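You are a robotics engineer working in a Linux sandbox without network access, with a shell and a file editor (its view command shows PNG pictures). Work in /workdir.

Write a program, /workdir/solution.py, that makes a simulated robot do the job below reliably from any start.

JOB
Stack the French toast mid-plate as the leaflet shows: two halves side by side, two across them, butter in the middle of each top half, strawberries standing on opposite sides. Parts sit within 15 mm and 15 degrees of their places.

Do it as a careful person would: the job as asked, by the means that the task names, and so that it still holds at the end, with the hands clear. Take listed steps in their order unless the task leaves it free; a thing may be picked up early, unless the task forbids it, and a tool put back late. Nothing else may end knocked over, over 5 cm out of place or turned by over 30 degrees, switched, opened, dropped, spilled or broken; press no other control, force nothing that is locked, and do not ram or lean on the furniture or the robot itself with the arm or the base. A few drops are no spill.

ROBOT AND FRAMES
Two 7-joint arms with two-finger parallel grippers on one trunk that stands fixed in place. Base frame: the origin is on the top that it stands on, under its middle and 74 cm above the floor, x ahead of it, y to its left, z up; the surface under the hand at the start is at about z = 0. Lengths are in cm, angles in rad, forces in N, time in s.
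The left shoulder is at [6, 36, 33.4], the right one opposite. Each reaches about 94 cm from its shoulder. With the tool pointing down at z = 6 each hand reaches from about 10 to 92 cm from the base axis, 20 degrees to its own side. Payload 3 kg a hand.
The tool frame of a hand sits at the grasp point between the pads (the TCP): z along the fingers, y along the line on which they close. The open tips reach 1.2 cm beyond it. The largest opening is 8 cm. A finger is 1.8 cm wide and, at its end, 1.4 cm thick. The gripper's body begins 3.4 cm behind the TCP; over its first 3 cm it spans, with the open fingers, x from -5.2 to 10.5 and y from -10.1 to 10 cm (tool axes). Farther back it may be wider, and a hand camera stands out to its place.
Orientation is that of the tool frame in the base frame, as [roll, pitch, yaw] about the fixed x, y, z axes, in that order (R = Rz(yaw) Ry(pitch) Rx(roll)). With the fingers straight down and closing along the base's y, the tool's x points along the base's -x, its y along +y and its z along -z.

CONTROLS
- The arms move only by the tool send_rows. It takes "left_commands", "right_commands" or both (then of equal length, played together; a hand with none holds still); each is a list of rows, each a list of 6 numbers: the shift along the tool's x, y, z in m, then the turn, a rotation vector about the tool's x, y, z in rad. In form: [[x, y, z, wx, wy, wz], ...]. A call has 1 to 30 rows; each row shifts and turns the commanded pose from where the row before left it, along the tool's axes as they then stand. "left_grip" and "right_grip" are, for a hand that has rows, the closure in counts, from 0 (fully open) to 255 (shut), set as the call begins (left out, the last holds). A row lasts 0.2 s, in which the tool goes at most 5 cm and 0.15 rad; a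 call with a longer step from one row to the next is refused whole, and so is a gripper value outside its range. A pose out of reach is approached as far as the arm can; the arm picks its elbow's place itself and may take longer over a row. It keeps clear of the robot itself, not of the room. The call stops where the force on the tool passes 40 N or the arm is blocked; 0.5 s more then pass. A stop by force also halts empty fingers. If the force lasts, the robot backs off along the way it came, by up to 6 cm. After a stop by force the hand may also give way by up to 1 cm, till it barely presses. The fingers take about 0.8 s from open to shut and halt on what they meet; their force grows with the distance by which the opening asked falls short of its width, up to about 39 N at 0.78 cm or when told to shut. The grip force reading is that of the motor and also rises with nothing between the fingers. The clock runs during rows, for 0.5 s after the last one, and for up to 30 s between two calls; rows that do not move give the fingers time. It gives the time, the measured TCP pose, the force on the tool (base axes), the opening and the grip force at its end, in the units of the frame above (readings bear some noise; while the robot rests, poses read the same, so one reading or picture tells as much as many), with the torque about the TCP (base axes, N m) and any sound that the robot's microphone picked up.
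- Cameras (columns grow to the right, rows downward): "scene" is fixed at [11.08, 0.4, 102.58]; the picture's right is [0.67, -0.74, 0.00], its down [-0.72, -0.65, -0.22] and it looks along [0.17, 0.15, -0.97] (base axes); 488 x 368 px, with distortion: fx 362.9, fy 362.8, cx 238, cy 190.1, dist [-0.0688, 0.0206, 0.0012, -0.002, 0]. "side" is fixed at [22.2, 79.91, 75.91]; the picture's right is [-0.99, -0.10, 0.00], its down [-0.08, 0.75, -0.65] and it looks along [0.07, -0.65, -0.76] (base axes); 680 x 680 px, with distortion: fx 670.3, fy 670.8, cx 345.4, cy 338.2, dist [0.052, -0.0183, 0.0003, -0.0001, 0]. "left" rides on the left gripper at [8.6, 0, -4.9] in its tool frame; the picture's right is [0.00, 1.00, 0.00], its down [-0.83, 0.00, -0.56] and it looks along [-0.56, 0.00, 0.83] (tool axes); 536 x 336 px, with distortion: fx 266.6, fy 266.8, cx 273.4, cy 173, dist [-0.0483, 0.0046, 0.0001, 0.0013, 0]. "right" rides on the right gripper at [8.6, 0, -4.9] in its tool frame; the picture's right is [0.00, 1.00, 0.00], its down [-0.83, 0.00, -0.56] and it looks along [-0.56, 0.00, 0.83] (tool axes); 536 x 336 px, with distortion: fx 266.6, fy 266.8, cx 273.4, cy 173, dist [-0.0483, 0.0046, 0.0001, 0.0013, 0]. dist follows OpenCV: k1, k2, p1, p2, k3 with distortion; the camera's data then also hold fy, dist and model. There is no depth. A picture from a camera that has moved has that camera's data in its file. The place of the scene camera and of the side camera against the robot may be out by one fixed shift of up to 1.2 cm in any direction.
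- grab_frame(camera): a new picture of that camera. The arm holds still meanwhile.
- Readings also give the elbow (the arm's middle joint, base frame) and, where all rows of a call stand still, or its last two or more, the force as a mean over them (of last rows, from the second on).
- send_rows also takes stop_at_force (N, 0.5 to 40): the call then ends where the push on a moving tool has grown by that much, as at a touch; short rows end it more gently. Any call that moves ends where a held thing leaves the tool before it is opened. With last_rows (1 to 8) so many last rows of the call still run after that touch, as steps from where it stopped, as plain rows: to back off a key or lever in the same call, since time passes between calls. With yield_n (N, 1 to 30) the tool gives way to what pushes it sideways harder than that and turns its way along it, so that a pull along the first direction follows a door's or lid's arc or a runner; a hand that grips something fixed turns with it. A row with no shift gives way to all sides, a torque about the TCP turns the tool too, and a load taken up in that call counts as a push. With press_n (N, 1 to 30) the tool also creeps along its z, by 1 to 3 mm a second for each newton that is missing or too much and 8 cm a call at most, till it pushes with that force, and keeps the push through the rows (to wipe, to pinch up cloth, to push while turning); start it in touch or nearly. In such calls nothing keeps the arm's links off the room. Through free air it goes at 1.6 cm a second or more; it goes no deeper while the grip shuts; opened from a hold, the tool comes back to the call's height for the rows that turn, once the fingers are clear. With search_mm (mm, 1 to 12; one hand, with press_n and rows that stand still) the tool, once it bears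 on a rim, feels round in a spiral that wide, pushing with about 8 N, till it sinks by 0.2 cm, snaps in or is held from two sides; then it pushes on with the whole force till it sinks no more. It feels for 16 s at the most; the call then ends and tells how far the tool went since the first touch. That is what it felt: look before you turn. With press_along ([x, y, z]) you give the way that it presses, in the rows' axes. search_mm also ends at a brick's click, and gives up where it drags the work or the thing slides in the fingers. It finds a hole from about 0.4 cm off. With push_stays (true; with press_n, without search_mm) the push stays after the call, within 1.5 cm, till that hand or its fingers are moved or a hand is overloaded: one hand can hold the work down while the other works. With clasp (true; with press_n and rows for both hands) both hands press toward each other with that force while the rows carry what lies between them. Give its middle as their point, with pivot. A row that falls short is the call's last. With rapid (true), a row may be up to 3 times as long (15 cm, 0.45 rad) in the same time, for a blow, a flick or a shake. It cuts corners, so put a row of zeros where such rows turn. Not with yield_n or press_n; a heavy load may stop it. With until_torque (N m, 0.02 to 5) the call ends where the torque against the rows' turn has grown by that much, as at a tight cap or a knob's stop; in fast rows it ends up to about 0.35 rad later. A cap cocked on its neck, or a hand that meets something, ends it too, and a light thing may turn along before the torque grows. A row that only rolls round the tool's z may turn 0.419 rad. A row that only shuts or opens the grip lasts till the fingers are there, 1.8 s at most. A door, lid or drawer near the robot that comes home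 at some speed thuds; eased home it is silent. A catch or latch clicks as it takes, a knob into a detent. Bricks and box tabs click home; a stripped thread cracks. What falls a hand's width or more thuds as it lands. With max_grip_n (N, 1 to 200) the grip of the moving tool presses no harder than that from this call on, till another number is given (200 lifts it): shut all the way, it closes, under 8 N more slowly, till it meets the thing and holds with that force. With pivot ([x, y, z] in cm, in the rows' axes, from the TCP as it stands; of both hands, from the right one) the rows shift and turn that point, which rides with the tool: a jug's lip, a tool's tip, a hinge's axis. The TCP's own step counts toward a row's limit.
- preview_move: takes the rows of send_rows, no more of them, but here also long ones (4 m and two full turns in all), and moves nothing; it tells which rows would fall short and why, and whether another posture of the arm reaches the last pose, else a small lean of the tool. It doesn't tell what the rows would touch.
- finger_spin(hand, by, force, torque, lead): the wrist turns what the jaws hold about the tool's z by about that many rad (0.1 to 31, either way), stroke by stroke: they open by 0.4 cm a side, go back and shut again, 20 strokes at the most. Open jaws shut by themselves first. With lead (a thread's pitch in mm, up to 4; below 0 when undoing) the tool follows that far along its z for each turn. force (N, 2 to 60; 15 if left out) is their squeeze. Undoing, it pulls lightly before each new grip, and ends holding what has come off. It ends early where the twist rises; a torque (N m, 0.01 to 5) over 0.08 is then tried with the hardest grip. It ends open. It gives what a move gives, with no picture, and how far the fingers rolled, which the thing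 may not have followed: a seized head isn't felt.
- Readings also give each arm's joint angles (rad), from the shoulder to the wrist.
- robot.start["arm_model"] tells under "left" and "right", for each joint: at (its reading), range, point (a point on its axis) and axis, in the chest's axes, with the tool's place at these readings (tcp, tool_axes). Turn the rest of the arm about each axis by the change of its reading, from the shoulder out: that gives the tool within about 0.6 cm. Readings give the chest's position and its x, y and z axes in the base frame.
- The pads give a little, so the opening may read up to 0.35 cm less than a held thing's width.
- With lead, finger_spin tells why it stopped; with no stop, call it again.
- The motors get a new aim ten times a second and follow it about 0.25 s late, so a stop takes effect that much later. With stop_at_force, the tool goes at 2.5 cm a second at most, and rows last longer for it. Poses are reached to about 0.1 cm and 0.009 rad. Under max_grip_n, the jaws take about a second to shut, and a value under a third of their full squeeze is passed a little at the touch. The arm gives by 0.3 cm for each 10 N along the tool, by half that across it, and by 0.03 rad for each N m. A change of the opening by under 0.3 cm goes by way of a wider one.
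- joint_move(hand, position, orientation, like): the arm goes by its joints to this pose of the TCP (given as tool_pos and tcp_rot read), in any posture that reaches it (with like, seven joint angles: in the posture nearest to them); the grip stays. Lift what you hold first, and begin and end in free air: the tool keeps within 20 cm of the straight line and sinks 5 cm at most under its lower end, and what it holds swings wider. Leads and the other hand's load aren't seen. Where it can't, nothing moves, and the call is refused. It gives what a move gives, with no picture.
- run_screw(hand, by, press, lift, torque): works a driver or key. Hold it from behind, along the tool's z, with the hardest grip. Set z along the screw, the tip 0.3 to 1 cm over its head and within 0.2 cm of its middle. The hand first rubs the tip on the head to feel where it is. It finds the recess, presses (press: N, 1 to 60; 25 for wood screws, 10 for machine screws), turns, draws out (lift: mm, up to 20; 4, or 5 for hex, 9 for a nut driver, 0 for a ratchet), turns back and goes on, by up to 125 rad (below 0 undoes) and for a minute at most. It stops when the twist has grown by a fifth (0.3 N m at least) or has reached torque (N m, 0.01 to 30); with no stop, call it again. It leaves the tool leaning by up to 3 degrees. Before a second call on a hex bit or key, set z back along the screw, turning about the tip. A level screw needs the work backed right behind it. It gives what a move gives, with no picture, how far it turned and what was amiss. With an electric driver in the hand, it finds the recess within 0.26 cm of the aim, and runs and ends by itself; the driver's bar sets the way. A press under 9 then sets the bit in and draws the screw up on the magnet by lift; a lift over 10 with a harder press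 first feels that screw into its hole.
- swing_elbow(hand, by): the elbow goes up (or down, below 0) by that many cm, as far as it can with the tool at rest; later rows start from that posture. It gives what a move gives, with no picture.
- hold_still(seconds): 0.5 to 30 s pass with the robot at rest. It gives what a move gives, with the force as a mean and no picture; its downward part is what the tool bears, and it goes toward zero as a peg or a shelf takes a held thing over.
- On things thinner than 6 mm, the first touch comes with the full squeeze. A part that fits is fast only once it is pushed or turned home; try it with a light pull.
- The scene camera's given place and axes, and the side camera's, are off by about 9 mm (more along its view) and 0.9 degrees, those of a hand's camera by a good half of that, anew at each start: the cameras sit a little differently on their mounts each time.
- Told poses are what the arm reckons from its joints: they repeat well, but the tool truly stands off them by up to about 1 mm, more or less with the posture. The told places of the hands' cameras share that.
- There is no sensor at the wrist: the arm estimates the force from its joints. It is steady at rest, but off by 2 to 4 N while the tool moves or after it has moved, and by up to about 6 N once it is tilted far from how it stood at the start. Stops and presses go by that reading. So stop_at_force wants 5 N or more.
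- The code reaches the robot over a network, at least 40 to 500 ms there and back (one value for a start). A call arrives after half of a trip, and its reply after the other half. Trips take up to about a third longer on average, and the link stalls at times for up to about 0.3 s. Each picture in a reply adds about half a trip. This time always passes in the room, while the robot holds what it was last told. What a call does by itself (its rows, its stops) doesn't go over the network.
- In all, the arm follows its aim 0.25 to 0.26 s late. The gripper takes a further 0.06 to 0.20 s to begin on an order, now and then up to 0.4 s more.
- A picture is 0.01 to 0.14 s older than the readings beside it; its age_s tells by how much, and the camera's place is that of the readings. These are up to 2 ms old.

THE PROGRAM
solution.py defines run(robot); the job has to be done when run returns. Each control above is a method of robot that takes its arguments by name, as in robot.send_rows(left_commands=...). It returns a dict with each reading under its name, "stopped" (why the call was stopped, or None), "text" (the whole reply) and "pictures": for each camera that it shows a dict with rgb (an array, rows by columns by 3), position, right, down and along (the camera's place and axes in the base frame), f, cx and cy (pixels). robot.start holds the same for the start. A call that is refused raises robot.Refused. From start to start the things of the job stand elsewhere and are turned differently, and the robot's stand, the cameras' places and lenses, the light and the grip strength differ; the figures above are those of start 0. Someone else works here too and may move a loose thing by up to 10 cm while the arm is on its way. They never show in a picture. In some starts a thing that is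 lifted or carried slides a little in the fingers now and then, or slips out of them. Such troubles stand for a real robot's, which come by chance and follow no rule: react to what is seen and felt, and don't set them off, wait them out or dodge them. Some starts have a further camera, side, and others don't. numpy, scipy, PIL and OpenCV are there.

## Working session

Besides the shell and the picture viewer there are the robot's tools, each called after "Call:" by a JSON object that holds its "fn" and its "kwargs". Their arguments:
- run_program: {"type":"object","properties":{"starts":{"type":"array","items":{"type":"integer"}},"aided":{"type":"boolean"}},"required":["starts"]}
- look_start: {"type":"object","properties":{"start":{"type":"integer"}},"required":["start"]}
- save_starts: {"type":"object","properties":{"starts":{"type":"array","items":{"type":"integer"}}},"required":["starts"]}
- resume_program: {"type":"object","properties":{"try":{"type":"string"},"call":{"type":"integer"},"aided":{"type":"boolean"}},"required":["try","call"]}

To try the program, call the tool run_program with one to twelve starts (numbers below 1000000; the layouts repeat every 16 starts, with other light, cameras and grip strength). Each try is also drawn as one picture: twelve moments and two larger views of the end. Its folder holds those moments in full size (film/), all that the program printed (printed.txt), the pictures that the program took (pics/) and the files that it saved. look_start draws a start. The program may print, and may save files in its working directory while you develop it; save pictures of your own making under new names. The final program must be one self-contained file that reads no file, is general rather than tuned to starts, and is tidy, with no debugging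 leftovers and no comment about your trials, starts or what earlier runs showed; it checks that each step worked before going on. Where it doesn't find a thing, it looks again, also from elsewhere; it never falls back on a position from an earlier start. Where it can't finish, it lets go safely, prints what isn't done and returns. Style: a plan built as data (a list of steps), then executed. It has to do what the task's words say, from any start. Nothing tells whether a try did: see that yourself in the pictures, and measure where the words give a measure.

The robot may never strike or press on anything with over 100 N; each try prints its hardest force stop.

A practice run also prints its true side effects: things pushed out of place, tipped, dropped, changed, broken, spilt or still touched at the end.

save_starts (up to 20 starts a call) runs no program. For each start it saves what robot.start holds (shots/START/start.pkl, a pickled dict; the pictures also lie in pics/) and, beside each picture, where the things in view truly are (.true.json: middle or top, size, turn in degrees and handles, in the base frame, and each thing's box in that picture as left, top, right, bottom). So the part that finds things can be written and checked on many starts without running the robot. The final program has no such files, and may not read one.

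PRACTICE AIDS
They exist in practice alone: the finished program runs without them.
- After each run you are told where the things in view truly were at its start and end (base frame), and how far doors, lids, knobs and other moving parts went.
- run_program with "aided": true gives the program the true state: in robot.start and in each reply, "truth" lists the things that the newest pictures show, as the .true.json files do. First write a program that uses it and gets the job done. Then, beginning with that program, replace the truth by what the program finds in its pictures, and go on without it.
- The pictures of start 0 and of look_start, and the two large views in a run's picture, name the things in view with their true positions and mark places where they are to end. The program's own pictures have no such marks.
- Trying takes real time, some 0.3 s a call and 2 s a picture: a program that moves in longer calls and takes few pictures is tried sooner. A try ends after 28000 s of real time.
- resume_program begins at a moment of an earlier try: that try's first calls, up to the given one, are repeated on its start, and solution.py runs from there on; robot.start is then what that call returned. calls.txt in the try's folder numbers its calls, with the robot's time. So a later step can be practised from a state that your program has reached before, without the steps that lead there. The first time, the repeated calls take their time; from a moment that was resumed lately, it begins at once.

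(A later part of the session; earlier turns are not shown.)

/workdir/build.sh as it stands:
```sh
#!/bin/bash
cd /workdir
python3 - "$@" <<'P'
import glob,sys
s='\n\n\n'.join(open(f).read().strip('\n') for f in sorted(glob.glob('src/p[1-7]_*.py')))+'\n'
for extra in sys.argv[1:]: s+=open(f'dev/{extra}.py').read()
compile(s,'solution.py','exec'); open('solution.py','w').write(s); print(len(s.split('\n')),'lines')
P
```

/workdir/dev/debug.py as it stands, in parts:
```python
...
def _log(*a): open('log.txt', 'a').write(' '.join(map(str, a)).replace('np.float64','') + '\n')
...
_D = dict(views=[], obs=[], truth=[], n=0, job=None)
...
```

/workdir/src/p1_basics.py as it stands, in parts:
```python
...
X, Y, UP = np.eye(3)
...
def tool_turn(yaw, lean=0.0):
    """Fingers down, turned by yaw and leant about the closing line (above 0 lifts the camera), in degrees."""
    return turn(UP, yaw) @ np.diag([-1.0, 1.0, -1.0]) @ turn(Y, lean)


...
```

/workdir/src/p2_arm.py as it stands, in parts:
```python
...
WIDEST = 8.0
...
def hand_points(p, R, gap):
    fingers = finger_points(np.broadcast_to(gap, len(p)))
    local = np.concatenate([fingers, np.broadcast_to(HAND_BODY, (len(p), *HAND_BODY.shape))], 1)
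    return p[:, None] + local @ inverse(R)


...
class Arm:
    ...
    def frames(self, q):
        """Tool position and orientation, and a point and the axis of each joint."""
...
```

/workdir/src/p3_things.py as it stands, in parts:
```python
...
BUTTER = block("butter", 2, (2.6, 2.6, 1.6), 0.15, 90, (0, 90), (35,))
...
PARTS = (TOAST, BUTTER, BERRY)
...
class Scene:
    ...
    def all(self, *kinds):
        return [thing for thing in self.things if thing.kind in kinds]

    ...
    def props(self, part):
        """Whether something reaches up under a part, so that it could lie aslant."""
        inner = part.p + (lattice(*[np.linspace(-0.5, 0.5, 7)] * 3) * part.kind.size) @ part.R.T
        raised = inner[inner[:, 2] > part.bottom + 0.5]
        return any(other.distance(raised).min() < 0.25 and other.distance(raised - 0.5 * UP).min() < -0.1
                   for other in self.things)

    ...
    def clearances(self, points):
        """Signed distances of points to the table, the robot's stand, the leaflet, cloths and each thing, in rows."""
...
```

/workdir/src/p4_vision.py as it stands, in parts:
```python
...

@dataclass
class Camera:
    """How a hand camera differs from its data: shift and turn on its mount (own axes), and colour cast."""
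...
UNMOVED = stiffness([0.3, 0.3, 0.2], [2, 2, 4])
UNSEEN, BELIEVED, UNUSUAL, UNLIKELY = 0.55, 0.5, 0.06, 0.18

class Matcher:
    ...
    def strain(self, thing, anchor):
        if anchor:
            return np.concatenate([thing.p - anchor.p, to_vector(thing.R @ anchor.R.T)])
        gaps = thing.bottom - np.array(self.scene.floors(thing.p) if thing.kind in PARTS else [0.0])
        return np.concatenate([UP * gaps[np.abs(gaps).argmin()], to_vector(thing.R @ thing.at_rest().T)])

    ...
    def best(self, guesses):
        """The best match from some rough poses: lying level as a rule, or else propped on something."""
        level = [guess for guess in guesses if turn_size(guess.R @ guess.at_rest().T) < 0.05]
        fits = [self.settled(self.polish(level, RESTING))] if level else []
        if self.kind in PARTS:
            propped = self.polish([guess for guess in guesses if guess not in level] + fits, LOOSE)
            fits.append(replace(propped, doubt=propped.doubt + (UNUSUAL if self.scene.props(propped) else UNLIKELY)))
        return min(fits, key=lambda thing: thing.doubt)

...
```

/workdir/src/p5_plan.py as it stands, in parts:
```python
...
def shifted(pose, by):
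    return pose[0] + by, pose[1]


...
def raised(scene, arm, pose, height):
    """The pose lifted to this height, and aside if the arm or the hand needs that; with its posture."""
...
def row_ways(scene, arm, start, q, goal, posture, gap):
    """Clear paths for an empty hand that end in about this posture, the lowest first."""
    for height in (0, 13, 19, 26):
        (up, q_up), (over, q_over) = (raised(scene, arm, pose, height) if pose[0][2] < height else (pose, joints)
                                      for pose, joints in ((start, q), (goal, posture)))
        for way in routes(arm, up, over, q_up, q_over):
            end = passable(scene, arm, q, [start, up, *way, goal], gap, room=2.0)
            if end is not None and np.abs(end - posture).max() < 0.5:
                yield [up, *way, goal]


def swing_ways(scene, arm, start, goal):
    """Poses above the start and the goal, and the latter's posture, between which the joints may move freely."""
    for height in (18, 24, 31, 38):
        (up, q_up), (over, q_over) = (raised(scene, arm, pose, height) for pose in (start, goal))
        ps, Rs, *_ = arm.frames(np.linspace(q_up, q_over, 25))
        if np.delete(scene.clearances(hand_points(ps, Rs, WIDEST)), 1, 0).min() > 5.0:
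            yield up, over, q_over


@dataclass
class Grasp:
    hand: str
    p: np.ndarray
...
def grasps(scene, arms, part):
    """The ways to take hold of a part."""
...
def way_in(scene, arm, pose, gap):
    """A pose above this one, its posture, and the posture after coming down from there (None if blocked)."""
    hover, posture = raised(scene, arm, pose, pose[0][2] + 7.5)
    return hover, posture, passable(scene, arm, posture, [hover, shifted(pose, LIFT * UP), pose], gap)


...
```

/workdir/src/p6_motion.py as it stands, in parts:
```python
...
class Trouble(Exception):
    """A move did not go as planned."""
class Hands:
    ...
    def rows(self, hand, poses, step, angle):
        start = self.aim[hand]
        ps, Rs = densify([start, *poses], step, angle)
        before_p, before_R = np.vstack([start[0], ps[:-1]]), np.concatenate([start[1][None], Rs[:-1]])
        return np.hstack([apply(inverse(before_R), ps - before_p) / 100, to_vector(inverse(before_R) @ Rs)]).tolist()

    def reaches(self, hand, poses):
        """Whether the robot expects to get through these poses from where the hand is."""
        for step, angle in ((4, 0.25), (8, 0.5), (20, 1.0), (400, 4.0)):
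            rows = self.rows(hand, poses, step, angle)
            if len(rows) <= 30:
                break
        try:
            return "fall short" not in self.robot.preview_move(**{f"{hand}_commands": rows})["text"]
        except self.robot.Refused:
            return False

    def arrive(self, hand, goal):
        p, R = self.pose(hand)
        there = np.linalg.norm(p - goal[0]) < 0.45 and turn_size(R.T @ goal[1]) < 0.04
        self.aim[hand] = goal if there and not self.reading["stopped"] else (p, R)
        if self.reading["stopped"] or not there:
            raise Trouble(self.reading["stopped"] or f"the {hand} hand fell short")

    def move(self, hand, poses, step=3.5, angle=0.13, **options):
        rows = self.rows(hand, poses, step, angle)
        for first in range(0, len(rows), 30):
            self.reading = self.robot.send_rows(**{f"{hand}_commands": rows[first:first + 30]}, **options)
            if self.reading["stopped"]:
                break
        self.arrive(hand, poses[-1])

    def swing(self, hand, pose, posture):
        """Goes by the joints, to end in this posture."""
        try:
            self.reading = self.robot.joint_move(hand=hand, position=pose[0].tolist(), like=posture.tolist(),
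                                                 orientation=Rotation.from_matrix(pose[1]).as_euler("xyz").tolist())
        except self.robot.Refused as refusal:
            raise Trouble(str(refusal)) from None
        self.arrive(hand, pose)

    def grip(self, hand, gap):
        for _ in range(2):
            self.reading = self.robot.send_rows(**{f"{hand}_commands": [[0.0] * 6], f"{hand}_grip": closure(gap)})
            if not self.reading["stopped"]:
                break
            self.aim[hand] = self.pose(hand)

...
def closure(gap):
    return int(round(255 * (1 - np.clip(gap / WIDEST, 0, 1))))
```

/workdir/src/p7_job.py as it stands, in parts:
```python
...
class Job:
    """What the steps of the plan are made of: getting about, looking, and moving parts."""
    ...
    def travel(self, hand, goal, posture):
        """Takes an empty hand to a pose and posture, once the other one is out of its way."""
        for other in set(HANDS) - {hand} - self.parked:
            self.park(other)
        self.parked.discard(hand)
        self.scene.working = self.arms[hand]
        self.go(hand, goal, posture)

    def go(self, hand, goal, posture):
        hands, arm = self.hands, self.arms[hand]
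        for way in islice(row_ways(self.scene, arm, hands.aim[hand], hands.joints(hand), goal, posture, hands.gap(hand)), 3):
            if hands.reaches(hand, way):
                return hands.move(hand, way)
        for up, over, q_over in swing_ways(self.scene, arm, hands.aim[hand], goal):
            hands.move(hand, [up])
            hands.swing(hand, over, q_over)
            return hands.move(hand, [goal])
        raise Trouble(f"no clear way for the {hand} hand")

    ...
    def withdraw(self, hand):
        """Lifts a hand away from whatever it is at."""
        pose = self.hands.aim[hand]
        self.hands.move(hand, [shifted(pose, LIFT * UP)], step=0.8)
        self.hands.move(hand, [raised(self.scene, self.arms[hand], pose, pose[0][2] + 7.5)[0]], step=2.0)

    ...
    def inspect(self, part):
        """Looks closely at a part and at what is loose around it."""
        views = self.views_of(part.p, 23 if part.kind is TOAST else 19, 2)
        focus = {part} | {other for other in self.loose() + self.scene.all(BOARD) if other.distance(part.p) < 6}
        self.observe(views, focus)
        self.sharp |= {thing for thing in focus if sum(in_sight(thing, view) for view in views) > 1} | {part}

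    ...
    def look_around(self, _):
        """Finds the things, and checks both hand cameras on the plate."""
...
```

View /workdir/t.png

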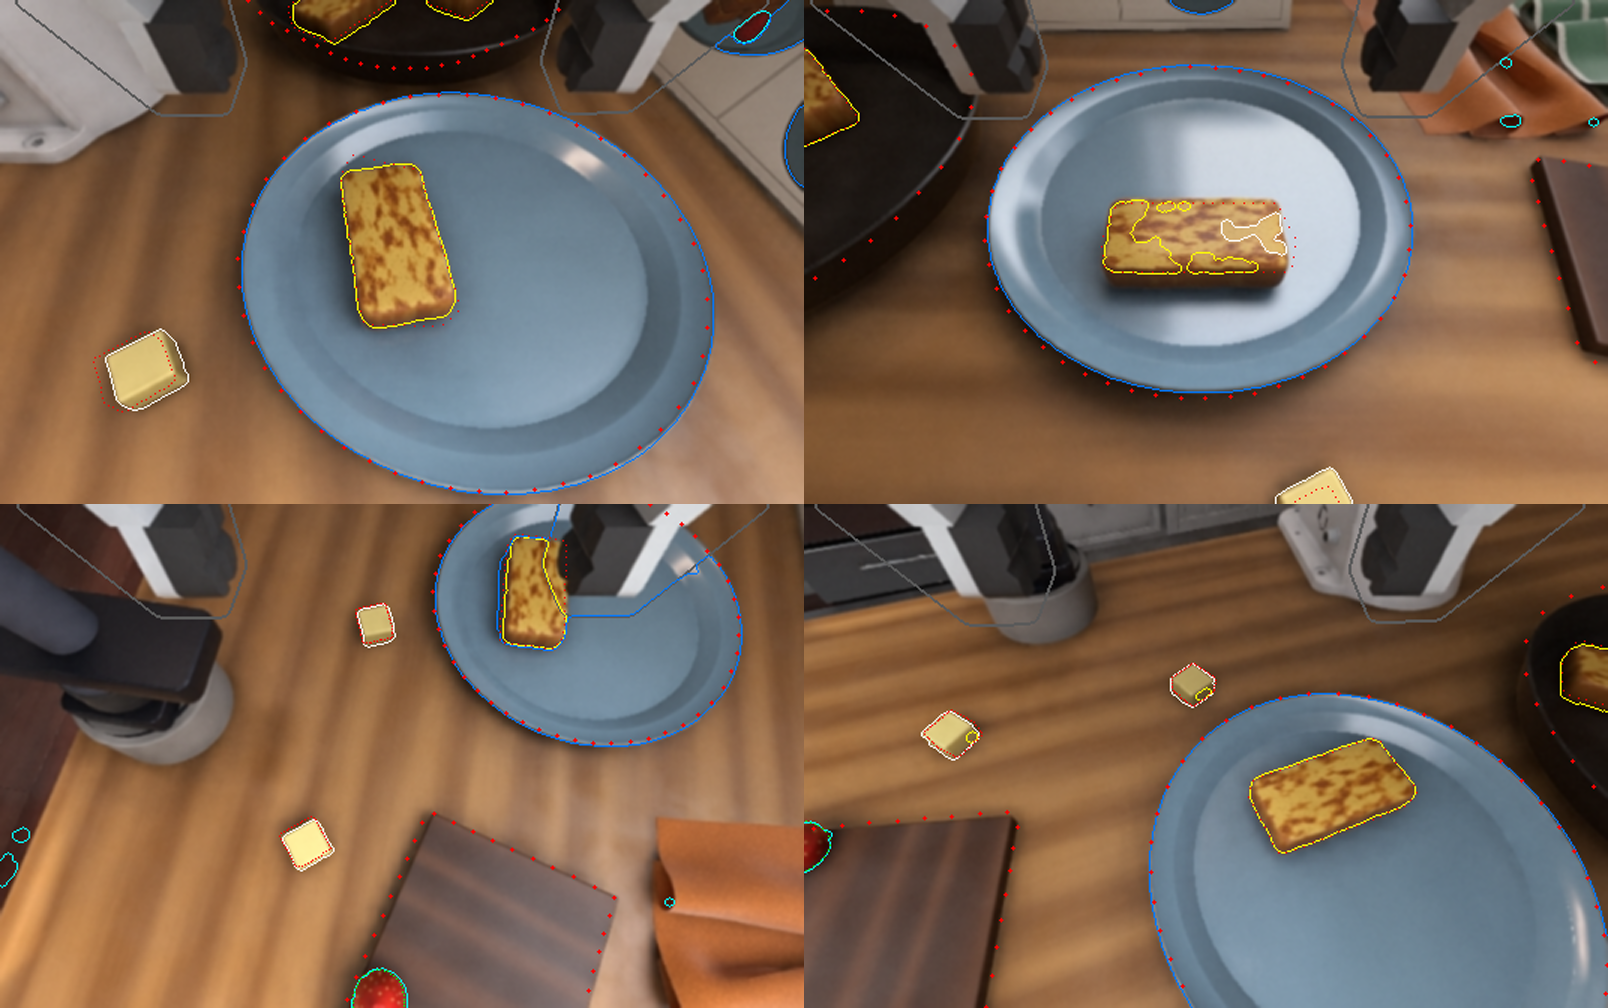

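```bash
cd /workdir; python3 - <<'E'
s=open('src/p5_plan.py').read()
s=s.replace('''            if end is not None and np.abs(end - posture).max() < 0.5:
''','''            if end is not None and arm.strain(end) < arm.strain(posture) + 0.5 and abs(end[6] - posture[6]) < 1.2:
''')
s=s.replace("end in about this posture, the lowest first","end in about as good a posture as this, the lowest first")
a=s.index('def swing_ways'); b=s.index('@dataclass\nclass Grasp')
s=s[:a]+'''def swing_ways(scene, arm, start, goal):
    """Poses and postures high over the table, from the start to the goal, between which the joints may move freely."""
    hub = np.array([33, 0.8 * arm.base[1], 0]), tool_turn(0)
    for height in (18, 25, 33):
        for poses in ((start, goal), (start, hub, goal)):
            stops = [raised(scene, arm, pose, height) for pose in poses]
            qs = np.concatenate([np.linspace(a[1], b[1], 25) for a, b in zip(stops, stops[1:])])
            if np.delete(scene.clearances(hand_points(*arm.frames(qs)[:2], WIDEST)), 1, 0).min() > 5.0:
                yield stops


'''+s[b:]
open('src/p5_plan.py','w').write(s)
s=open('src/p7_job.py').read()
s=s.replace('''        for up, over, q_over in swing_ways(self.scene, arm, hands.aim[hand], goal):
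            hands.move(hand, [up])
            hands.swing(hand, over, q_over)
            return hands.move(hand, [goal])
''','''        for (up, _), *stops in islice(swing_ways(self.scene, arm, hands.aim[hand], goal), 3):
            hands.move(hand, [up])
            if all(hands.swing(hand, *stop) for stop in stops):
                return hands.move(hand, [goal])
''')
open('src/p7_job.py','w').write(s)
s=open('src/p6_motion.py').read()
s=s.replace('''        """Goes by the joints, to end in this posture."""''','''        """Goes by the joints, to end in this posture; false if the robot finds no way."""''')
s=s.replace('''        except self.robot.Refused as refusal:
            raise Trouble(str(refusal)) from None
        self.arrive(hand, pose)
''','''        except self.robot.Refused:
            return False
        self.arrive(hand, pose)
        return True
''')
s=s.replace('''        rows = self.rows(hand, poses, step, angle)
        for first''','''        rows = self.rows(hand, poses, step, angle)
        if np.abs(rows).max() < 1e-5:
            return
        for first''')
open('src/p6_motion.py','w').write(s)
s=open('src/p4_vision.py').read()
s=s.replace("propped.doubt + (UNUSUAL if self.scene.props(propped) else UNLIKELY)","1.15 * propped.doubt + (UNUSUAL if self.scene.props(propped) else UNLIKELY)").replace("UNUSUAL, UNLIKELY = 0.55, 0.5, 0.06, 0.18","UNUSUAL, UNLIKELY = 0.55, 0.5, 0.03, 0.15")
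open('src/p4_vision.py','w').write(s)
E
cat > dev/x_grip.py <<'E'

def _run(robot):
    job = _D['job'] = Job(robot); H = job.hands; job.look_around(None); sc = job.scene; r = robot.r
    def g(h, gap, **k):
        t0 = H.reading['clock']; a = H.reading = r.send_rows(**{h + '_commands': [[0.] * 6] * k.pop('n', 1), h + '_grip': closure(gap)}, **k)
        return f"{a[h+'_finger_gap']:.2f}/{a[h+'_grip_force']:.1f}{'!' if a['stopped'] else ''}({a['clock']-t0:.1f})"
    def still(h):
        a = H.reading = r.hold_still(seconds=.6); return f"{a[h+'_finger_gap']:.2f}/{a[h+'_grip_force']:.1f}"
    for kind in PARTS:
        part = min((t for t in sc.all(kind) if t.upright), key=lambda t: grasps(sc, job.arms, t)[0].cost); job.inspect(part)
        G = grasps(sc, job.arms, part)[0]; h = G.hand; hover, q, _ = way_in(sc, job.arms[h], G.pose, G.gap); job.travel(h, hover, q); H.grip(h, G.gap); H.move(h, [shifted(G.pose, 2.5 * UP), G.pose], step=1); w = G.width
        for name, seq in (('C .25 3N', [(w - .25, 3)]), ('C .4 2N', [(w - .4, 2)]), ('B 2N', [(0, 2)]), ('A', [(w - .1, 200)]), ('A2', [(w + .3, 200), (w - .1, 200)]), ('B 4N', [(0, 4)]), ('C .25 3N', [(w - .25, 3)]), ('FULL', [(0, 200)]), ('C .25 3N', [(w - .25, 3)]), ('B 2N', [(0, 2)])):
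            out = []
            for i in range(2 if name == 'FULL' else 5):
                out.append(' '.join(g(h, gap, max_grip_n=n) for gap, n in seq) + '>' + still(h)); g(h, w + 1, max_grip_n=200)
            _log('GRIP', kind.name[:6], f'{w:.2f}', name, ' | '.join(out))
        job.withdraw(h); job.inspect(part)
E
./build.sh debug x_grip
```

```text
1686 lines
```

Call:
{"fn": "run_program", "kwargs": {"starts": [2], "aided": true}}

```text
start 2: the program ran to its end; ended at 835 s after 541 calls; force stops 0; side effects: ft butter0 broken; picture: runs/012_start2/film.png
truly, at the start (base frame, cm): breakfast plate middle [32.6, 14.4, 1.1], turned -93.0 degrees; french toast half middle [36.5, 50.7, 1.6], turned -133.0 degrees; french toast half middle [34.3, 37.1, 1.6], turned -134.0 degrees; butter piece middle [15.2, 9.8, 0.8], turned 113.0 degrees; hulled strawberry middle [18.9, -24.7, 1.8], turned 88.0 degrees; french toast half middle [28.6, 42.8, 1.6], turned -136.0 degrees; french toast half middle [42.2, 45.0, 1.6], turned -137.0 degrees; butter piece middle [13.6, -9.0, 0.8], turned 129.0 degrees; hulled strawberry middle [20.3, -17.4, 3.0], turned 176.0 degrees; serving leaflet middle [63.0, 26.7, 13.3], turned -89.0 degrees; large skillet middle [41.3, 49.9, 3.6], turned -135.0 degrees; orange napkin middle [52.0, -8.6, 0.7], its own corners [[38.8, -12.5, 0.1], [64.5, -13.5, 0.1], [65.1, -0.2, 0.1], [38.9, -2.7, 0.1]], 46% lying open; garnish board middle [26.5, -15.8, 0.6], turned -16.0 degrees
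truly, at the end (base frame, cm): breakfast plate middle [32.6, 14.4, 1.1], turned -93.0 degrees; french toast half middle [36.5, 50.6, 1.6], turned -134.0 degrees; french toast half middle [34.3, 37.1, 1.6], turned -134.0 degrees; butter piece middle [15.1, 9.8, 0.8], turned 113.0 degrees; hulled strawberry middle [18.9, -24.7, 1.8], turned 88.0 degrees; french toast half middle [28.6, 42.8, 1.6], turned -136.0 degrees; french toast half middle [42.2, 45.0, 1.6], turned -137.0 degrees; butter piece middle [13.6, -9.0, 0.8], turned 129.0 degrees; hulled strawberry middle [20.3, -17.5, 3.0], turned 176.0 degrees; garnish board middle [26.5, -15.8, 0.6], turned -16.0 degrees; folded yellow t-shirt middle [41.5, -65.5, 3.1], turned -89.0 degrees; orange napkin middle [52.0, -8.6, 0.7], its own corners [[38.8, -12.5, 0.1], [64.5, -13.5, 0.1], [65.1, -0.2, 0.1], [38.9, -2.7, 0.1]], 46% lying open; folded yellow t-shirt middle [42.5, -65.0, 1.0], turned -91.0 degrees; teal t-shirt middle [13.9, -65.9, 3.3], its own corners (two of the hem, then the upper outer ends) [[18.4, -65.3, 0.3], [14.3, -64.6, 0.1], [9.2, -58.7, 0.1], [15.8, -76.1, 0.1]], the middle of its top edge [8.5, -67.3, 0.7], 21% lying open; striped towel middle [50.9, -32.3, 0.5], its own corners [[43.3, -18.0, 0.1], [42.4, -46.3, 0.1], [62.6, -46.4, 0.1], [60.4, -17.9, 0.1]], 48% lying open
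```

```bash
cd /workdir; grep -E "GRIP|TROUBLE|Error|END cpu|obs [0-2] " runs/012_start2/log.txt | cut -c1-230; grep -E "^ +obs" runs/012_start2/log.txt | tail -8 | cut -c1-150
```

```text
  obs 0 NEW plate [31.93 14.63  1.05] yaw -19 tilt 0 d 0.17  ERR [-0.67  0.23 -0.05] dyaw 0 ttilt 0 
  obs 0 NEW pan [34.49 44.21  2.15] yaw -4 tilt 0 d 0.26 
  obs 1 fit pan [35.33 43.6   2.15] yaw -10 tilt 0 d 0.24 moved 1.04
  obs 1 NEW board [ 26.33 -15.92   0.6 ] yaw 164 tilt 0 d 0.18  ERR [-0.17 -0.12 -0.  ] dyaw 0 ttilt 0 
  obs 1 NEW toast  [42.2  44.91  1.6 ] yaw 43 tilt 0 d 0.22  ERR [-0.   -0.09 -0.  ] dyaw 0 ttilt 0 
  obs 1 NEW toast  [28.58 42.65  1.6 ] yaw 45 tilt 0 d 0.20  ERR [-0.02 -0.15 -0.  ] dyaw 1 ttilt 0 
  obs 1 NEW toast  [36.58 50.65  1.6 ] yaw 47 tilt 0 d 0.23  ERR [ 0.08 -0.05 -0.  ] dyaw -0 ttilt 0 
  obs 1 NEW toast  [34.25 37.03  1.6 ] yaw 46 tilt 0 d 0.31  ERR [-0.05 -0.07  0.  ] dyaw 0 ttilt 0 
  obs 1 NEW butter [15.18  9.67  0.8 ] yaw 23 tilt 0 d 0.15  ERR [-0.02 -0.13  0.  ] dyaw 0 ttilt 0 
  obs 1 NEW butter [13.58 -9.12  0.8 ] yaw 39 tilt 0 d 0.24  ERR [-0.02 -0.12 -0.  ] dyaw 0 ttilt 0 
  obs 1 NEW strawb [ 20.35 -17.56   3.  ] yaw -3 tilt 0 d 0.17  ERR [ 0.05 -0.16 -0.  ] dyaw 0 ttilt 0 
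  obs 1 NEW strawb [ 18.9  -24.75   1.8 ] yaw 9 tilt 0 d 0.22  ERR [-0.   -0.05  0.  ] dyaw 0 ttilt 0 
GRIP toast  4.90 C .25 3N 4.80/1.9(2.3)>4.80/1.8 | 4.76/3.7(1.7)>4.76/4.2 | 4.76/3.9(1.9)>4.76/3.3 | 4.84/2.3(1.7)>4.84/2.5 | 4.80/2.7(1.7)>4.80/2.7
GRIP toast  4.90 C .4 2N 4.68/2.1(2.4)>4.76/2.8 | 4.80/3.2(2.0)>4.80/3.3 | 4.88/2.1(1.8)>4.88/2.2 | 4.76/3.9(2.3)>4.76/3.4 | 4.80/2.6(2.2)>4.80/2.6
GRIP toast  4.90 B 2N 4.76/3.3(2.8)>4.76/3.0 | 4.84/2.2(1.9)>4.84/1.3 | 4.76/3.1(2.3)>4.76/3.4 | 4.80/2.8(2.2)>4.80/2.9 | 4.76/3.9(2.6)>4.80/2.9
GRIP toast  4.90 A 4.88/2.2(1.2)>4.88/2.3 | 4.88/1.6(1.1)>4.88/2.7 | 4.88/2.1(1.2)>4.88/2.1 | 4.88/3.0(1.2)>4.88/1.9 | 4.88/2.3(1.1)>4.88/2.4
GRIP toast  4.90 A2 5.19/0.1(1.1) 4.88/2.2(1.5)>4.88/2.1 | 5.19/0.1(1.2) 4.88/1.6(1.4)>4.88/1.9 | 5.19/0.0(1.1) 4.88/2.2(1.4)>4.88/2.1 | 5.19/0.0(1.1) 4.88/2.2(1.5)>4.88/1.9 | 5.19/0.0(1.1) 4.88/1.6(1.4)>4.88/1.8
GRIP toast  4.90 B 4N 4.76/3.3(1.7)>4.76/3.1 | 4.76/2.9(1.8)>4.76/3.7 | 4.76/3.8(1.8)>4.76/3.6 | 4.76/3.1(1.8)>4.76/3.9 | 4.80/2.8(2.0)>4.80/2.8
GRIP toast  4.90 C .25 3N 4.88/2.3(1.7)>4.88/2.4 | 4.88/3.0(1.6)>4.88/3.4 | 4.88/3.2(2.0)>4.88/2.3 | 4.80/2.5(2.7)>4.80/2.8 | 4.84/2.7(1.6)>4.88/2.9
GRIP toast  4.90 FULL 4.52/21.4(1.6)>4.52/21.6 | 4.52/21.4(1.6)>4.52/21.4
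GRIP toast  4.90 C .25 3N 4.88/2.7(1.8)>4.88/2.7 | 4.88/2.5(1.9)>4.88/2.1 | 4.76/4.0(1.7)>4.76/3.8 | 4.76/4.4(1.7)>4.76/3.3 | 4.76/3.7(1.9)>4.76/3.5
GRIP toast  4.90 B 2N 4.80/3.5(2.2)>4.80/3.2 | 4.80/3.6(1.7)>4.80/3.3 | 4.76/2.8(2.7)>4.80/3.0 | 4.76/3.6(2.1)>4.76/3.7 | 4.88/3.6(2.3)>4.88/3.4
GRIP butter 2.60 C .25 3N 2.54/3.0(2.3)>2.54/1.8 | 2.46/7.7(1.7)>2.50/2.8 | 2.50/4.4(1.7)>2.50/3.8 | 2.54/2.6(1.5)>2.54/1.7 | 2.46/7.2(2.2)>2.50/3.5
GRIP butter 2.60 C .4 2N 2.50/2.7(2.0)>2.50/2.3 | 2.54/2.3(1.7)>2.54/2.6 | 2.50/3.2(2.5)>2.50/2.4 | 2.50/8.1(1.7)>2.50/2.9 | 2.50/2.5(2.3)>2.50/2.5
GRIP butter 2.60 B 2N 2.50/2.8(2.4)>2.50/2.5 | 2.50/2.5(2.5)>2.50/2.9 | 2.57/1.5(2.1)>2.54/1.7 | 2.57/2.3(1.7)>2.57/1.5 | 2.54/2.8(2.5)>2.50/2.4
GRIP butter 2.60 A 2.57/1.4(1.2)>2.57/1.9 | 2.57/2.3(1.1)>2.57/2.1 | 2.57/2.0(1.1)>2.57/2.1 | 2.57/2.2(1.2)>2.57/1.7 | 2.57/1.9(1.2)>2.57/1.7
GRIP butter 2.60 A2 2.89/0.0(1.1) 2.54/1.8(1.4)>2.54/2.0 | 2.89/0.2(1.6) 2.54/1.7(1.4)>2.54/1.4 | 2.85/0.0(1.5) 2.57/1.6(1.5)>2.57/1.7 | 2.89/0.0(1.1) 2.57/2.2(1.4)>2.57/2.3 | 2.89/0.0(1.1) 2.54/1.8(1.5)>2.54/1.4
GRIP butter 2.60 B 4N 2.50/3.4(1.9)>2.50/3.5 | 2.50/4.8(2.4)>2.50/4.0 | 2.50/2.9(2.0)>2.50/2.7 | 2.50/4.5(2.3)>2.50/4.4 | 2.50/3.3(1.8)>2.50/3.2
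GRIP butter 2.60 C .25 3N 2.57/2.3(1.8)>2.57/2.5 | 2.50/4.1(1.8)>2.50/4.7 | 2.50/3.9(2.2)>2.50/4.1 | 2.54/2.7(1.9)>2.54/2.5 | 2.50/4.0(1.5)>2.50/3.9
GRIP butter 2.60 FULL 1.95/22.1(1.3)>1.87/21.8 | 1.87/21.9(1.1)>1.87/21.9
GRIP butter 2.60 C .25 3N 2.38/0.1(3.0)>2.38/0.0 | 2.38/0.1(1.5)>2.38/0.1 | 2.46/0.1(2.6)>2.46/0.1 | 2.34/0.0(1.7)>2.34/0.2 | 2.46/0.1(1.5)>2.46/0.0
GRIP butter 2.60 B 2N 2.03/3.3(2.8)>2.03/2.8 | 2.07/2.1(2.1)>2.07/1.9 | 2.03/2.6(2.8)>2.03/2.5 | 2.03/2.9(2.6)>2.03/2.8 | 2.03/3.3(2.9)>2.03/2.0
GRIP strawb 3.16 C .25 3N 3.08/3.0(2.1)>3.08/2.9 | 3.12/2.1(2.2)>3.12/1.7 | 3.08/8.5(1.9)>3.08/2.6 | 3.08/2.6(2.4)>3.12/3.0 | 3.08/4.0(1.5)>3.08/3.5
GRIP strawb 3.16 C .4 2N 3.12/1.7(1.7)>3.12/1.7 | 3.08/3.3(2.1)>3.08/3.2 | 3.12/2.3(2.2)>3.12/2.7 | 3.12/2.5(1.8)>3.12/2.8 | 3.12/3.0(2.2)>3.12/3.0
GRIP strawb 3.16 B 2N 3.12/2.7(2.4)>3.12/2.9 | 3.12/2.9(1.9)>3.12/2.5 | 3.12/2.3(1.9)>3.12/2.5 | 3.12/2.6(2.9)>3.12/3.0 | 3.12/2.5(2.8)>3.12/2.5
GRIP strawb 3.16 A 4.45/0.0!(1.7)>3.12/1.4 | 3.12/1.7(1.3)>3.12/2.0 | 4.45/0.0!(1.7)>3.12/1.4 | 3.12/1.9(1.2)>3.12/2.5 | 4.37/0.0!(1.6)>3.12/1.7
GRIP strawb 3.16 A2 3.43/0.0(1.1) 3.12/1.9(1.4)>3.12/2.0 | 3.39/0.1(1.2) 4.37/0.0!(1.6)>3.12/0.9 | 3.43/0.1(1.2) 3.12/2.4(1.5)>3.12/1.9 | 3.39/0.1(1.1) 3.12/1.6(1.5)>3.12/1.5 | 3.43/0.0(1.2) 3.12/2.1(1.4)>3.12/1.7
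GRIP strawb 3.16 B 4N 3.08/4.4(2.5)>3.08/4.3 | 3.08/4.1(1.9)>3.08/4.8 | 3.08/3.6(1.8)>3.08/4.4 | 3.08/5.3(2.1)>3.08/4.5 | 3.08/3.3(1.9)>3.08/2.9
GRIP strawb 3.16 C .25 3N 3.12/2.3(1.7)>3.12/1.9 | 3.08/3.7(1.7)>3.08/3.4 | 3.12/2.3(1.5)>3.12/2.9 | 3.08/4.6(1.6)>3.08/3.9 | 3.08/3.1(1.7)>3.08/3.0
GRIP strawb 3.16 FULL 2.92/21.9(1.6)>2.92/21.3 | 2.92/21.8(1.1)>2.92/22.1
GRIP strawb 3.16 C .25 3N 3.08/3.1(1.7)>3.08/3.5 | 3.08/2.7(1.7)>3.08/2.9 | 3.08/2.8(2.6)>3.08/2.8 | 3.08/3.7(1.5)>3.08/3.4 | 3.08/2.8(2.9)>3.08/2.6
GRIP strawb 3.16 B 2N 3.08/2.8(1.9)>3.08/3.1 | 3.12/2.2(2.2)>3.12/2.2 | 3.12/2.5(1.9)>3.12/2.4 | 3.08/3.6(1.9)>3.08/3.6 | 3.08/3.9(1.9)>3.08/3.7
END cpu 31 wall 538 calls 103 pics 22
  obs 7 fit butter [15.15  9.68  0.8 ] yaw 23 tilt 0 d 0.13  ERR [-0.05 -0.12  0.  ] dyaw 0 ttilt 0 moved 0.03
  obs 9 fit butter [15.12  9.68  0.8 ] yaw 24 tilt 0 d 0.28  ERR [ 0.02 -0.12  0.  ] dyaw 1 ttilt 0 moved 0.03
  obs 10 fit board [ 26.33 -15.88   0.6 ] yaw 164 tilt 0 d 0.18  ERR [-0.17 -0.08  0.  ] dyaw 0 ttilt 0 moved 0.04
  obs 11 fit strawb [ 20.32 -17.54   3.  ] yaw 6 tilt 0 d 0.15  ERR [ 0.02 -0.14 -0.  ] dyaw 0 ttilt 0 moved 0.03
  obs 11 fit strawb [ 18.9  -24.75   1.8 ] yaw 1 tilt 0 d 0.23  ERR [-0.   -0.05  0.  ] dyaw 0 ttilt 0 moved 0.00
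  obs 12 fit board [ 26.3  -15.91   0.6 ] yaw 164 tilt 0 d 0.24  ERR [-0.2  -0.11  0.  ] dyaw 0 ttilt 0 moved 0.04
  obs 13 fit strawb [ 20.28 -17.56   3.  ] yaw 9 tilt 0 d 0.16  ERR [-0.02 -0.06 -0.  ] dyaw 0 ttilt 0 moved 0.05
  obs 13 fit strawb [ 18.85 -24.76   1.8 ] yaw -10 tilt 0 d 0.25  ERR [-0.05 -0.06  0.  ] dyaw 0 ttilt 0 moved 0.05
```

```bash
cd /workdir; cat > dev/x_grip.py <<'E'

def _run(robot):
    import os
    job = _D['job'] = Job(robot); H = job.hands; job.look_around(None); sc = job.scene; r = robot.r; st = int(os.getcwd().split('start')[-1])
    def g(h, gap, **k):
        t0 = H.reading['clock']; a = H.reading = r.send_rows(**{h + '_commands': [[0.] * 6] * k.pop('n', 1), h + '_grip': closure(gap)}, **k)
        return f"{a[h+'_finger_gap']:.2f}/{a[h+'_grip_force']:.1f}{'!' if a['stopped'] else ''}"
    top = {0: 8, 10: 10, 14: 12, 11: 15}[st]
    for k, part in enumerate(sorted(sc.all(BUTTER), key=lambda t: t.p[1])):
        job.inspect(part)
        G = grasps(sc, job.arms, part)[0]; h = G.hand; hover, q, _ = way_in(sc, job.arms[h], G.pose, G.gap); job.travel(h, hover, q); _log('GRIP empty', g(h, 0, max_grip_n=200)); H.grip(h, G.gap); H.move(h, [shifted(G.pose, 2.5 * UP), G.pose], step=1); w = G.width
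        for n, reps in ((2, 14), (1, 10)) if k else ((2, 2), (6, 1), (2, 2), (top, 1), (2, 3)):
            out = []
            for i in range(reps): out.append(g(h, 0, max_grip_n=n)); g(h, w + (1.7 if i % 2 else 1))
            _log('GRIP', part.p, n, ' '.join(out))
        job.withdraw(h)
E
./build.sh debug x_grip
```

```text
1685 lines
```

Call:
{"fn": "run_program", "kwargs": {"starts": [0,10,14,11], "aided": true}}

```text
start 0: the program ran to its end; ended at 233 s after 131 calls; force stops 0; side effects: none; picture: runs/013_start0/film.png
truly, at the start (base frame, cm): breakfast plate middle [29.1, 12.6, 1.1], turned -81.0 degrees; french toast half middle [36.5, 50.7, 1.6], turned -133.0 degrees; french toast half middle [34.3, 37.1, 1.6], turned -134.0 degrees; butter piece middle [29.8, -25.3, 0.8], turned -111.0 degrees; hulled strawberry middle [27.5, -7.9, 3.0], turned 53.0 degrees; french toast half middle [28.6, 42.8, 1.6], turned -136.0 degrees; french toast half middle [42.2, 45.0, 1.6], turned -137.0 degrees; butter piece middle [15.8, -9.4, 0.8], turned -14.0 degrees; hulled strawberry middle [19.6, -25.2, 1.3], turned 117.0 degrees; large skillet middle [41.3, 49.9, 3.6], turned -135.0 degrees; serving leaflet middle [62.0, 23.0, 13.3], turned -90.0 degrees; orange napkin middle [52.0, -8.6, 0.7], its own corners [[38.8, -12.5, 0.1], [64.5, -13.5, 0.1], [65.1, -0.2, 0.1], [38.9, -2.7, 0.1]], 46% lying open
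truly, at the end (base frame, cm): breakfast plate middle [29.1, 12.6, 1.1], turned -81.0 degrees; french toast half middle [36.5, 50.7, 1.6], turned -133.0 degrees; french toast half middle [34.3, 37.1, 1.6], turned -134.0 degrees; butter piece middle [29.7, -25.3, 0.8], turned -111.0 degrees; hulled strawberry middle [27.5, -7.9, 3.0], turned 53.0 degrees; french toast half middle [28.6, 42.8, 1.6], turned -136.0 degrees; french toast half middle [42.2, 45.0, 1.6], turned -137.0 degrees; butter piece middle [15.8, -9.5, 0.8], turned -15.0 degrees; hulled strawberry middle [19.6, -25.2, 1.3], turned 117.0 degrees; garnish board middle [26.2, -13.0, 0.6], turned 0.0 degrees; folded yellow t-shirt middle [41.5, -65.5, 3.1], turned -89.0 degrees; folded yellow t-shirt middle [42.5, -65.0, 1.0], turned -91.0 degrees; teal t-shirt middle [13.9, -65.9, 3.3], its own corners (two of the hem, then the upper outer ends) [[18.4, -65.3, 0.3], [14.3, -64.6, 0.1], [9.2, -58.7, 0.1], [15.8, -76.1, 0.1]], the middle of its top edge [8.5, -67.3, 0.7], 21% lying open; orange napkin middle [52.0, -8.6, 0.7], its own corners [[38.8, -12.5, 0.1], [64.5, -13.5, 0.1], [65.1, -0.2, 0.1], [38.9, -2.7, 0.1]], 46% lying open; striped towel middle [50.9, -32.3, 0.5], its own corners [[43.3, -18.0, 0.1], [42.4, -46.3, 0.1], [62.6, -46.4, 0.1], [60.4, -17.9, 0.1]], 48% lying open

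start 10: the program ran to its end; ended at 263 s after 131 calls; force stops 0; side effects: none; picture: runs/013_start10/film.png
truly, at the start (base frame, cm): breakfast plate middle [30.5, 12.9, 1.1], turned -92.0 degrees; french toast half middle [36.5, 50.7, 1.6], turned -134.0 degrees; french toast half middle [34.3, 37.1, 1.6], turned -134.0 degrees; butter piece middle [28.2, -5.9, 2.0], turned 102.0 degrees; hulled strawberry middle [15.0, -20.9, 1.8], turned -117.0 degrees; french toast half middle [28.6, 42.8, 1.6], turned -136.0 degrees; french toast half middle [42.2, 45.0, 1.6], turned -137.0 degrees; butter piece middle [14.2, -14.8, 0.8], turned -15.0 degrees; hulled strawberry middle [13.9, -8.2, 1.8], turned -166.0 degrees; orange napkin middle [52.0, -8.6, 0.7], its own corners [[38.8, -12.6, 0.1], [64.5, -13.5, 0.1], [65.1, -0.2, 0.1], [38.9, -2.8, 0.1]], 46% lying open; serving leaflet middle [62.9, 25.2, 13.3], turned -91.0 degrees; large skillet middle [41.4, 49.9, 3.6], turned -135.0 degrees; garnish board middle [26.4, -12.9, 0.6], turned 0.0 degrees
truly, at the end (base frame, cm): breakfast plate middle [30.5, 12.9, 1.1], turned -92.0 degrees; french toast half middle [36.5, 50.7, 1.6], turned -134.0 degrees; french toast half middle [34.3, 37.1, 1.6], turned -134.0 degrees; butter piece middle [28.2, -5.9, 2.0], turned 101.0 degrees; hulled strawberry middle [15.0, -20.9, 1.8], turned -117.0 degrees; french toast half middle [28.6, 42.8, 1.6], turned -136.0 degrees; french toast half middle [42.2, 45.0, 1.6], turned -137.0 degrees; butter piece middle [14.2, -14.9, 0.8], turned -15.0 degrees; hulled strawberry middle [13.9, -8.2, 1.8], turned -166.0 degrees; garnish board middle [26.4, -12.9, 0.6], turned 0.0 degrees; orange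 napkin middle [52.0, -8.6, 0.7], its own corners [[38.8, -12.6, 0.1], [64.5, -13.5, 0.1], [65.1, -0.2, 0.1], [38.9, -2.8, 0.1]], 46% lying open; folded yellow t-shirt middle [41.5, -65.5, 3.1], turned -89.0 degrees; folded yellow t-shirt middle [42.5, -65.1, 1.0], turned -91.0 degrees; teal t-shirt middle [13.9, -65.9, 3.3], its own corners (two of the hem, then the upper outer ends) [[18.4, -65.3, 0.3], [14.3, -64.7, 0.1], [9.2, -58.7, 0.1], [15.8, -76.1, 0.1]], the middle of its top edge [8.5, -67.3, 0.7], 21% lying open; striped towel middle [50.9, -32.3, 0.5], its own corners [[43.3, -18.0, 0.1], [42.4, -46.3, 0.1], [62.6, -46.4, 0.1], [60.4, -17.9, 0.1]], 48% lying open

start 14: the program ran to its end; ended at 271 s after 130 calls; force stops 0; side effects: none; picture: runs/013_start14/film.png
truly, at the start (base frame, cm): breakfast plate middle [29.6, 16.3, 1.1], turned -93.0 degrees; french toast half middle [36.5, 50.7, 1.6], turned -133.0 degrees; french toast half middle [34.3, 37.1, 1.6], turned -134.0 degrees; butter piece middle [23.3, -22.0, 2.0], turned -53.0 degrees; hulled strawberry middle [27.7, -14.0, 3.0], turned 98.0 degrees; french toast half middle [28.6, 42.8, 1.6], turned -136.0 degrees; french toast half middle [42.2, 45.0, 1.6], turned -137.0 degrees; butter piece middle [35.5, -8.4, 0.8], turned 174.0 degrees; hulled strawberry middle [13.9, -16.9, 1.8], turned 125.0 degrees; orange napkin middle [52.0, -8.6, 0.7], its own corners [[38.8, -12.5, 0.1], [64.5, -13.5, 0.1], [65.1, -0.2, 0.1], [38.9, -2.7, 0.1]], 46% lying open; serving leaflet middle [62.5, 28.1, 13.3], turned -92.0 degrees; large skillet middle [41.3, 49.9, 3.6], turned -135.0 degrees; striped towel middle [50.9, -32.3, 0.5], its own corners [[43.3, -18.0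, 0.1], [42.4, -46.3, 0.1], [62.6, -46.4, 0.1], [60.4, -17.9, 0.1]], 48% lying open; garnish board middle [25.2, -13.8, 0.6], turned 0.0 degrees
truly, at the end (base frame, cm): breakfast plate middle [29.6, 16.3, 1.1], turned -93.0 degrees; french toast half middle [36.5, 50.7, 1.6], turned -133.0 degrees; french toast half middle [34.3, 37.1, 1.6], turned -134.0 degrees; butter piece middle [23.3, -22.1, 2.0], turned -53.0 degrees; hulled strawberry middle [27.7, -14.0, 3.0], turned 98.0 degrees; french toast half middle [28.6, 42.8, 1.6], turned -136.0 degrees; french toast half middle [42.2, 45.0, 1.6], turned -137.0 degrees; butter piece middle [35.6, -8.4, 0.8], turned 174.0 degrees; hulled strawberry middle [13.9, -16.9, 1.8], turned 125.0 degrees; garnish board middle [25.2, -13.8, 0.6], turned 0.0 degrees; orange napkin middle [52.0, -8.6, 0.7], its own corners [[38.8, -12.5, 0.1], [64.5, -13.5, 0.1], [65.1, -0.2, 0.1], [38.9, -2.7, 0.1]], 46% lying open; striped towel middle [50.9, -32.3, 0.5], its own corners [[43.3, -18.0, 0.1], [42.4, -46.3, 0.1], [62.6, -46.4, 0.1], [60.4, -17.9, 0.1]], 48% lying open; folded yellow t-shirt middle [41.5, -65.5, 3.1], turned -89.0 degrees; folded yellow t-shirt middle [42.5, -65.0, 1.0], turned -91.0 degrees; teal t-shirt middle [13.9, -65.9, 3.3], its own corners (two of the hem, then the upper outer ends) [[18.4, -65.3, 0.3], [14.3, -64.6, 0.1], [9.2, -58.7, 0.1], [15.8, -76.1, 0.1]], the middle of its top edge [8.5, -67.3, 0.7], 21% lying open; serving leaflet middle [62.5, 28.1, 13.3], turned -92.0 degrees

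start 11: the program ran to its end; ended at 247 s after 135 calls; force stops 0; side effects: none; picture: runs/013_start11/film.png
truly, at the start (base frame, cm): breakfast plate middle [32.7, 3.0, 1.1], turned -92.0 degrees; french toast half middle [36.5, 40.7, 1.6], turned -133.0 degrees; french toast half middle [34.3, 27.1, 1.6], turned -134.0 degrees; butter piece middle [12.9, -13.6, 0.8], turned 35.0 degrees; hulled strawberry middle [31.1, -20.3, 3.0], turned -46.0 degrees; french toast half middle [28.6, 32.8, 1.6], turned -136.0 degrees; french toast half middle [42.2, 35.0, 1.6], turned -137.0 degrees; butter piece middle [22.5, -23.9, 2.0], turned 62.0 degrees; hulled strawberry middle [12.8, -21.1, 1.8], turned 13.0 degrees; orange napkin middle [52.0, -18.6, 0.7], its own corners [[38.8, -22.5, 0.1], [64.5, -23.5, 0.1], [65.1, -10.2, 0.1], [38.9, -12.7, 0.1]], 46% lying open; serving leaflet middle [62.1, 13.8, 13.3], turned -93.0 degrees; large skillet middle [41.3, 39.9, 3.6], turned -135.0 degrees; garnish board middle [25.0, -24.6, 0.6], turned 7.0 degrees; striped towel middle [50.9, -42.3, 0.5], its own corners [[43.3, -28.0, 0.1], [42.4, -56.3, 0.1], [62.6, -56.4, 0.1], [60.4, -27.9, 0.1]], 48% lying open
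truly, at the end (base frame, cm): breakfast plate middle [32.7, 3.0, 1.1], turned -92.0 degrees; french toast half middle [36.5, 40.7, 1.6], turned -133.0 degrees; french toast half middle [34.3, 27.1, 1.6], turned -134.0 degrees; butter piece middle [12.9, -13.5, 0.8], turned 36.0 degrees; hulled strawberry middle [31.1, -20.3, 3.0], turned -46.0 degrees; french toast half middle [28.6, 32.8, 1.6], turned -136.0 degrees; french toast half middle [42.2, 35.0, 1.6], turned -137.0 degrees; butter piece middle [22.3, -23.9, 2.0], turned 63.0 degrees; hulled strawberry middle [12.8, -21.1, 1.8], turned 13.0 degrees; garnish board middle [25.0, -24.6, 0.6], turned 7.0 degrees; folded yellow t-shirt middle [41.5, -75.5, 3.1], turned -89.0 degrees; folded yellow t-shirt middle [42.5, -75.0, 1.0], turned -91.0 degrees; teal t-shirt middle [13.9, -75.9, 3.3], its own corners (two of the hem, then the upper outer ends) [[18.4, -75.3, 0.3], [14.3, -74.6, 0.1], [9.2, -68.7, 0.1], [15.8, -86.1, 0.1]], the middle of its top edge [8.5, -77.3, 0.7], 21% lying open; orange napkin middle [52.0, -18.6, 0.7], its own corners [[38.8, -22.5, 0.1], [64.5, -23.5, 0.1], [65.1, -10.2, 0.1], [38.9, -12.7, 0.1]], 46% lying open; striped towel middle [50.9, -42.3, 0.5], its own corners [[43.3, -28.0, 0.1], [42.4, -56.3, 0.1], [62.6, -56.4, 0.1], [60.4, -27.9, 0.1]], 48% lying open
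```

```bash
cd /workdir; for f in runs/013_*; do echo $f; grep -E "GRIP|TROUBLE|Error|END cpu" $f/log.txt | cut -c1-230; done
```

```text
runs/013_start0
GRIP empty 0.00/20.1
GRIP [ 29.67 -25.34   0.8 ] 2 2.56/1.7 2.47/4.0
GRIP [ 29.67 -25.34   0.8 ] 6 2.49/4.0
GRIP [ 29.67 -25.34   0.8 ] 2 2.49/4.3 2.36/12.7
GRIP [ 29.67 -25.34   0.8 ] 8 2.43/5.6
GRIP [ 29.67 -25.34   0.8 ] 2 2.45/4.9 2.43/6.3 2.43/6.0
GRIP empty 0.00/30.0
GRIP [15.7  -9.39  0.8 ] 2 2.49/4.6 2.41/14.2 2.47/3.6 2.45/4.0 2.45/4.1 2.45/3.7 2.41/5.1 2.45/4.4 2.45/4.1 2.45/3.6 2.45/3.9 2.51/1.8 2.49/2.6 2.51/2.0
GRIP [15.7  -9.39  0.8 ] 1 2.53/1.1 2.43/4.3 2.34/13.7 2.51/1.6 2.47/2.7 2.43/4.0 2.43/3.3 2.49/2.0 2.47/2.7 2.43/4.0
END cpu 20 wall 159 calls 63 pics 14
runs/013_start10
GRIP empty 0.00/23.8
GRIP [ 14.23 -14.85   0.8 ] 2 2.50/4.2 2.47/3.9
GRIP [ 14.23 -14.85   0.8 ] 6 2.45/5.6
GRIP [ 14.23 -14.85   0.8 ] 2 2.47/4.0 2.50/3.8
GRIP [ 14.23 -14.85   0.8 ] 10 2.42/9.0
GRIP [ 14.23 -14.85   0.8 ] 2 2.45/2.2 2.47/11.2 2.50/2.9
GRIP empty 0.00/23.5
GRIP [28.25 -5.98  2.  ] 2 2.47/3.9 2.50/4.2 2.50/3.6 2.47/4.7 2.54/2.1 2.52/2.2 2.47/4.1 2.52/2.5 2.42/11.1 2.52/1.3 2.42/8.9 2.52/2.6 2.50/3.6 2.50/3.4
GRIP [28.25 -5.98  2.  ] 1 2.50/3.5 2.50/3.9 2.54/1.9 2.45/10.4 2.52/2.0 2.57/0.5 2.42/11.0 2.40/10.5 2.54/1.9 2.59/1.0
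END cpu 22 wall 178 calls 63 pics 14
runs/013_start11
GRIP empty 0.00/16.8
GRIP [ 22.41 -23.96   2.  ] 2 2.52/1.8 2.52/2.6
GRIP [ 22.41 -23.96   2.  ] 6 2.48/4.0
GRIP [ 22.41 -23.96   2.  ] 2 2.59/1.4 2.48/3.4
GRIP [ 22.41 -23.96   2.  ] 15 2.34/12.0
GRIP [ 22.41 -23.96   2.  ] 2 2.48/2.6 2.48/3.1 2.48/1.8
GRIP empty 0.00/16.9
GRIP [ 12.9  -13.56   0.8 ] 2 2.48/3.0 2.52/2.3 2.52/2.5 2.52/2.4 2.52/2.4 2.59/1.5 2.59/1.7 2.52/3.2 2.52/2.8 2.48/3.3 2.52/2.9 2.52/3.0 2.52/2.3 2.52/2.8
GRIP [ 12.9  -13.56   0.8 ] 1 2.59/1.7 2.52/2.2 2.59/1.7 2.52/2.9 2.52/2.6 2.55/2.2 2.52/2.6 2.59/1.4 2.55/1.6 2.55/1.9
END cpu 21 wall 167 calls 67 pics 14
runs/013_start14
GRIP empty 0.00/20.7
GRIP [ 23.39 -22.05   2.  ] 2 2.44/10.9 2.48/3.7
GRIP [ 23.39 -22.05   2.  ] 6 2.44/4.8
GRIP [ 23.39 -22.05   2.  ] 2 2.48/4.1 2.48/3.5
GRIP [ 23.39 -22.05   2.  ] 12 2.41/10.4
GRIP [ 23.39 -22.05   2.  ] 2 2.48/3.3 2.48/4.0 2.59/2.0
GRIP empty 0.00/20.3
GRIP [35.66 -8.43  0.8 ] 2 2.48/4.1 2.48/4.0 2.55/1.2 2.52/1.3 2.48/3.5 2.55/1.4 2.48/3.1 2.48/3.4 2.52/3.3 2.55/1.8 2.48/4.0 2.52/1.7 2.55/2.6 2.52/1.5
GRIP [35.66 -8.43  0.8 ] 1 2.52/2.5 2.52/3.1 2.52/2.9 2.59/1.9 2.52/3.1 2.44/10.0 2.52/2.2 2.55/1.3 2.52/2.6 2.59/1.6
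END cpu 20 wall 178 calls 62 pics 14
```

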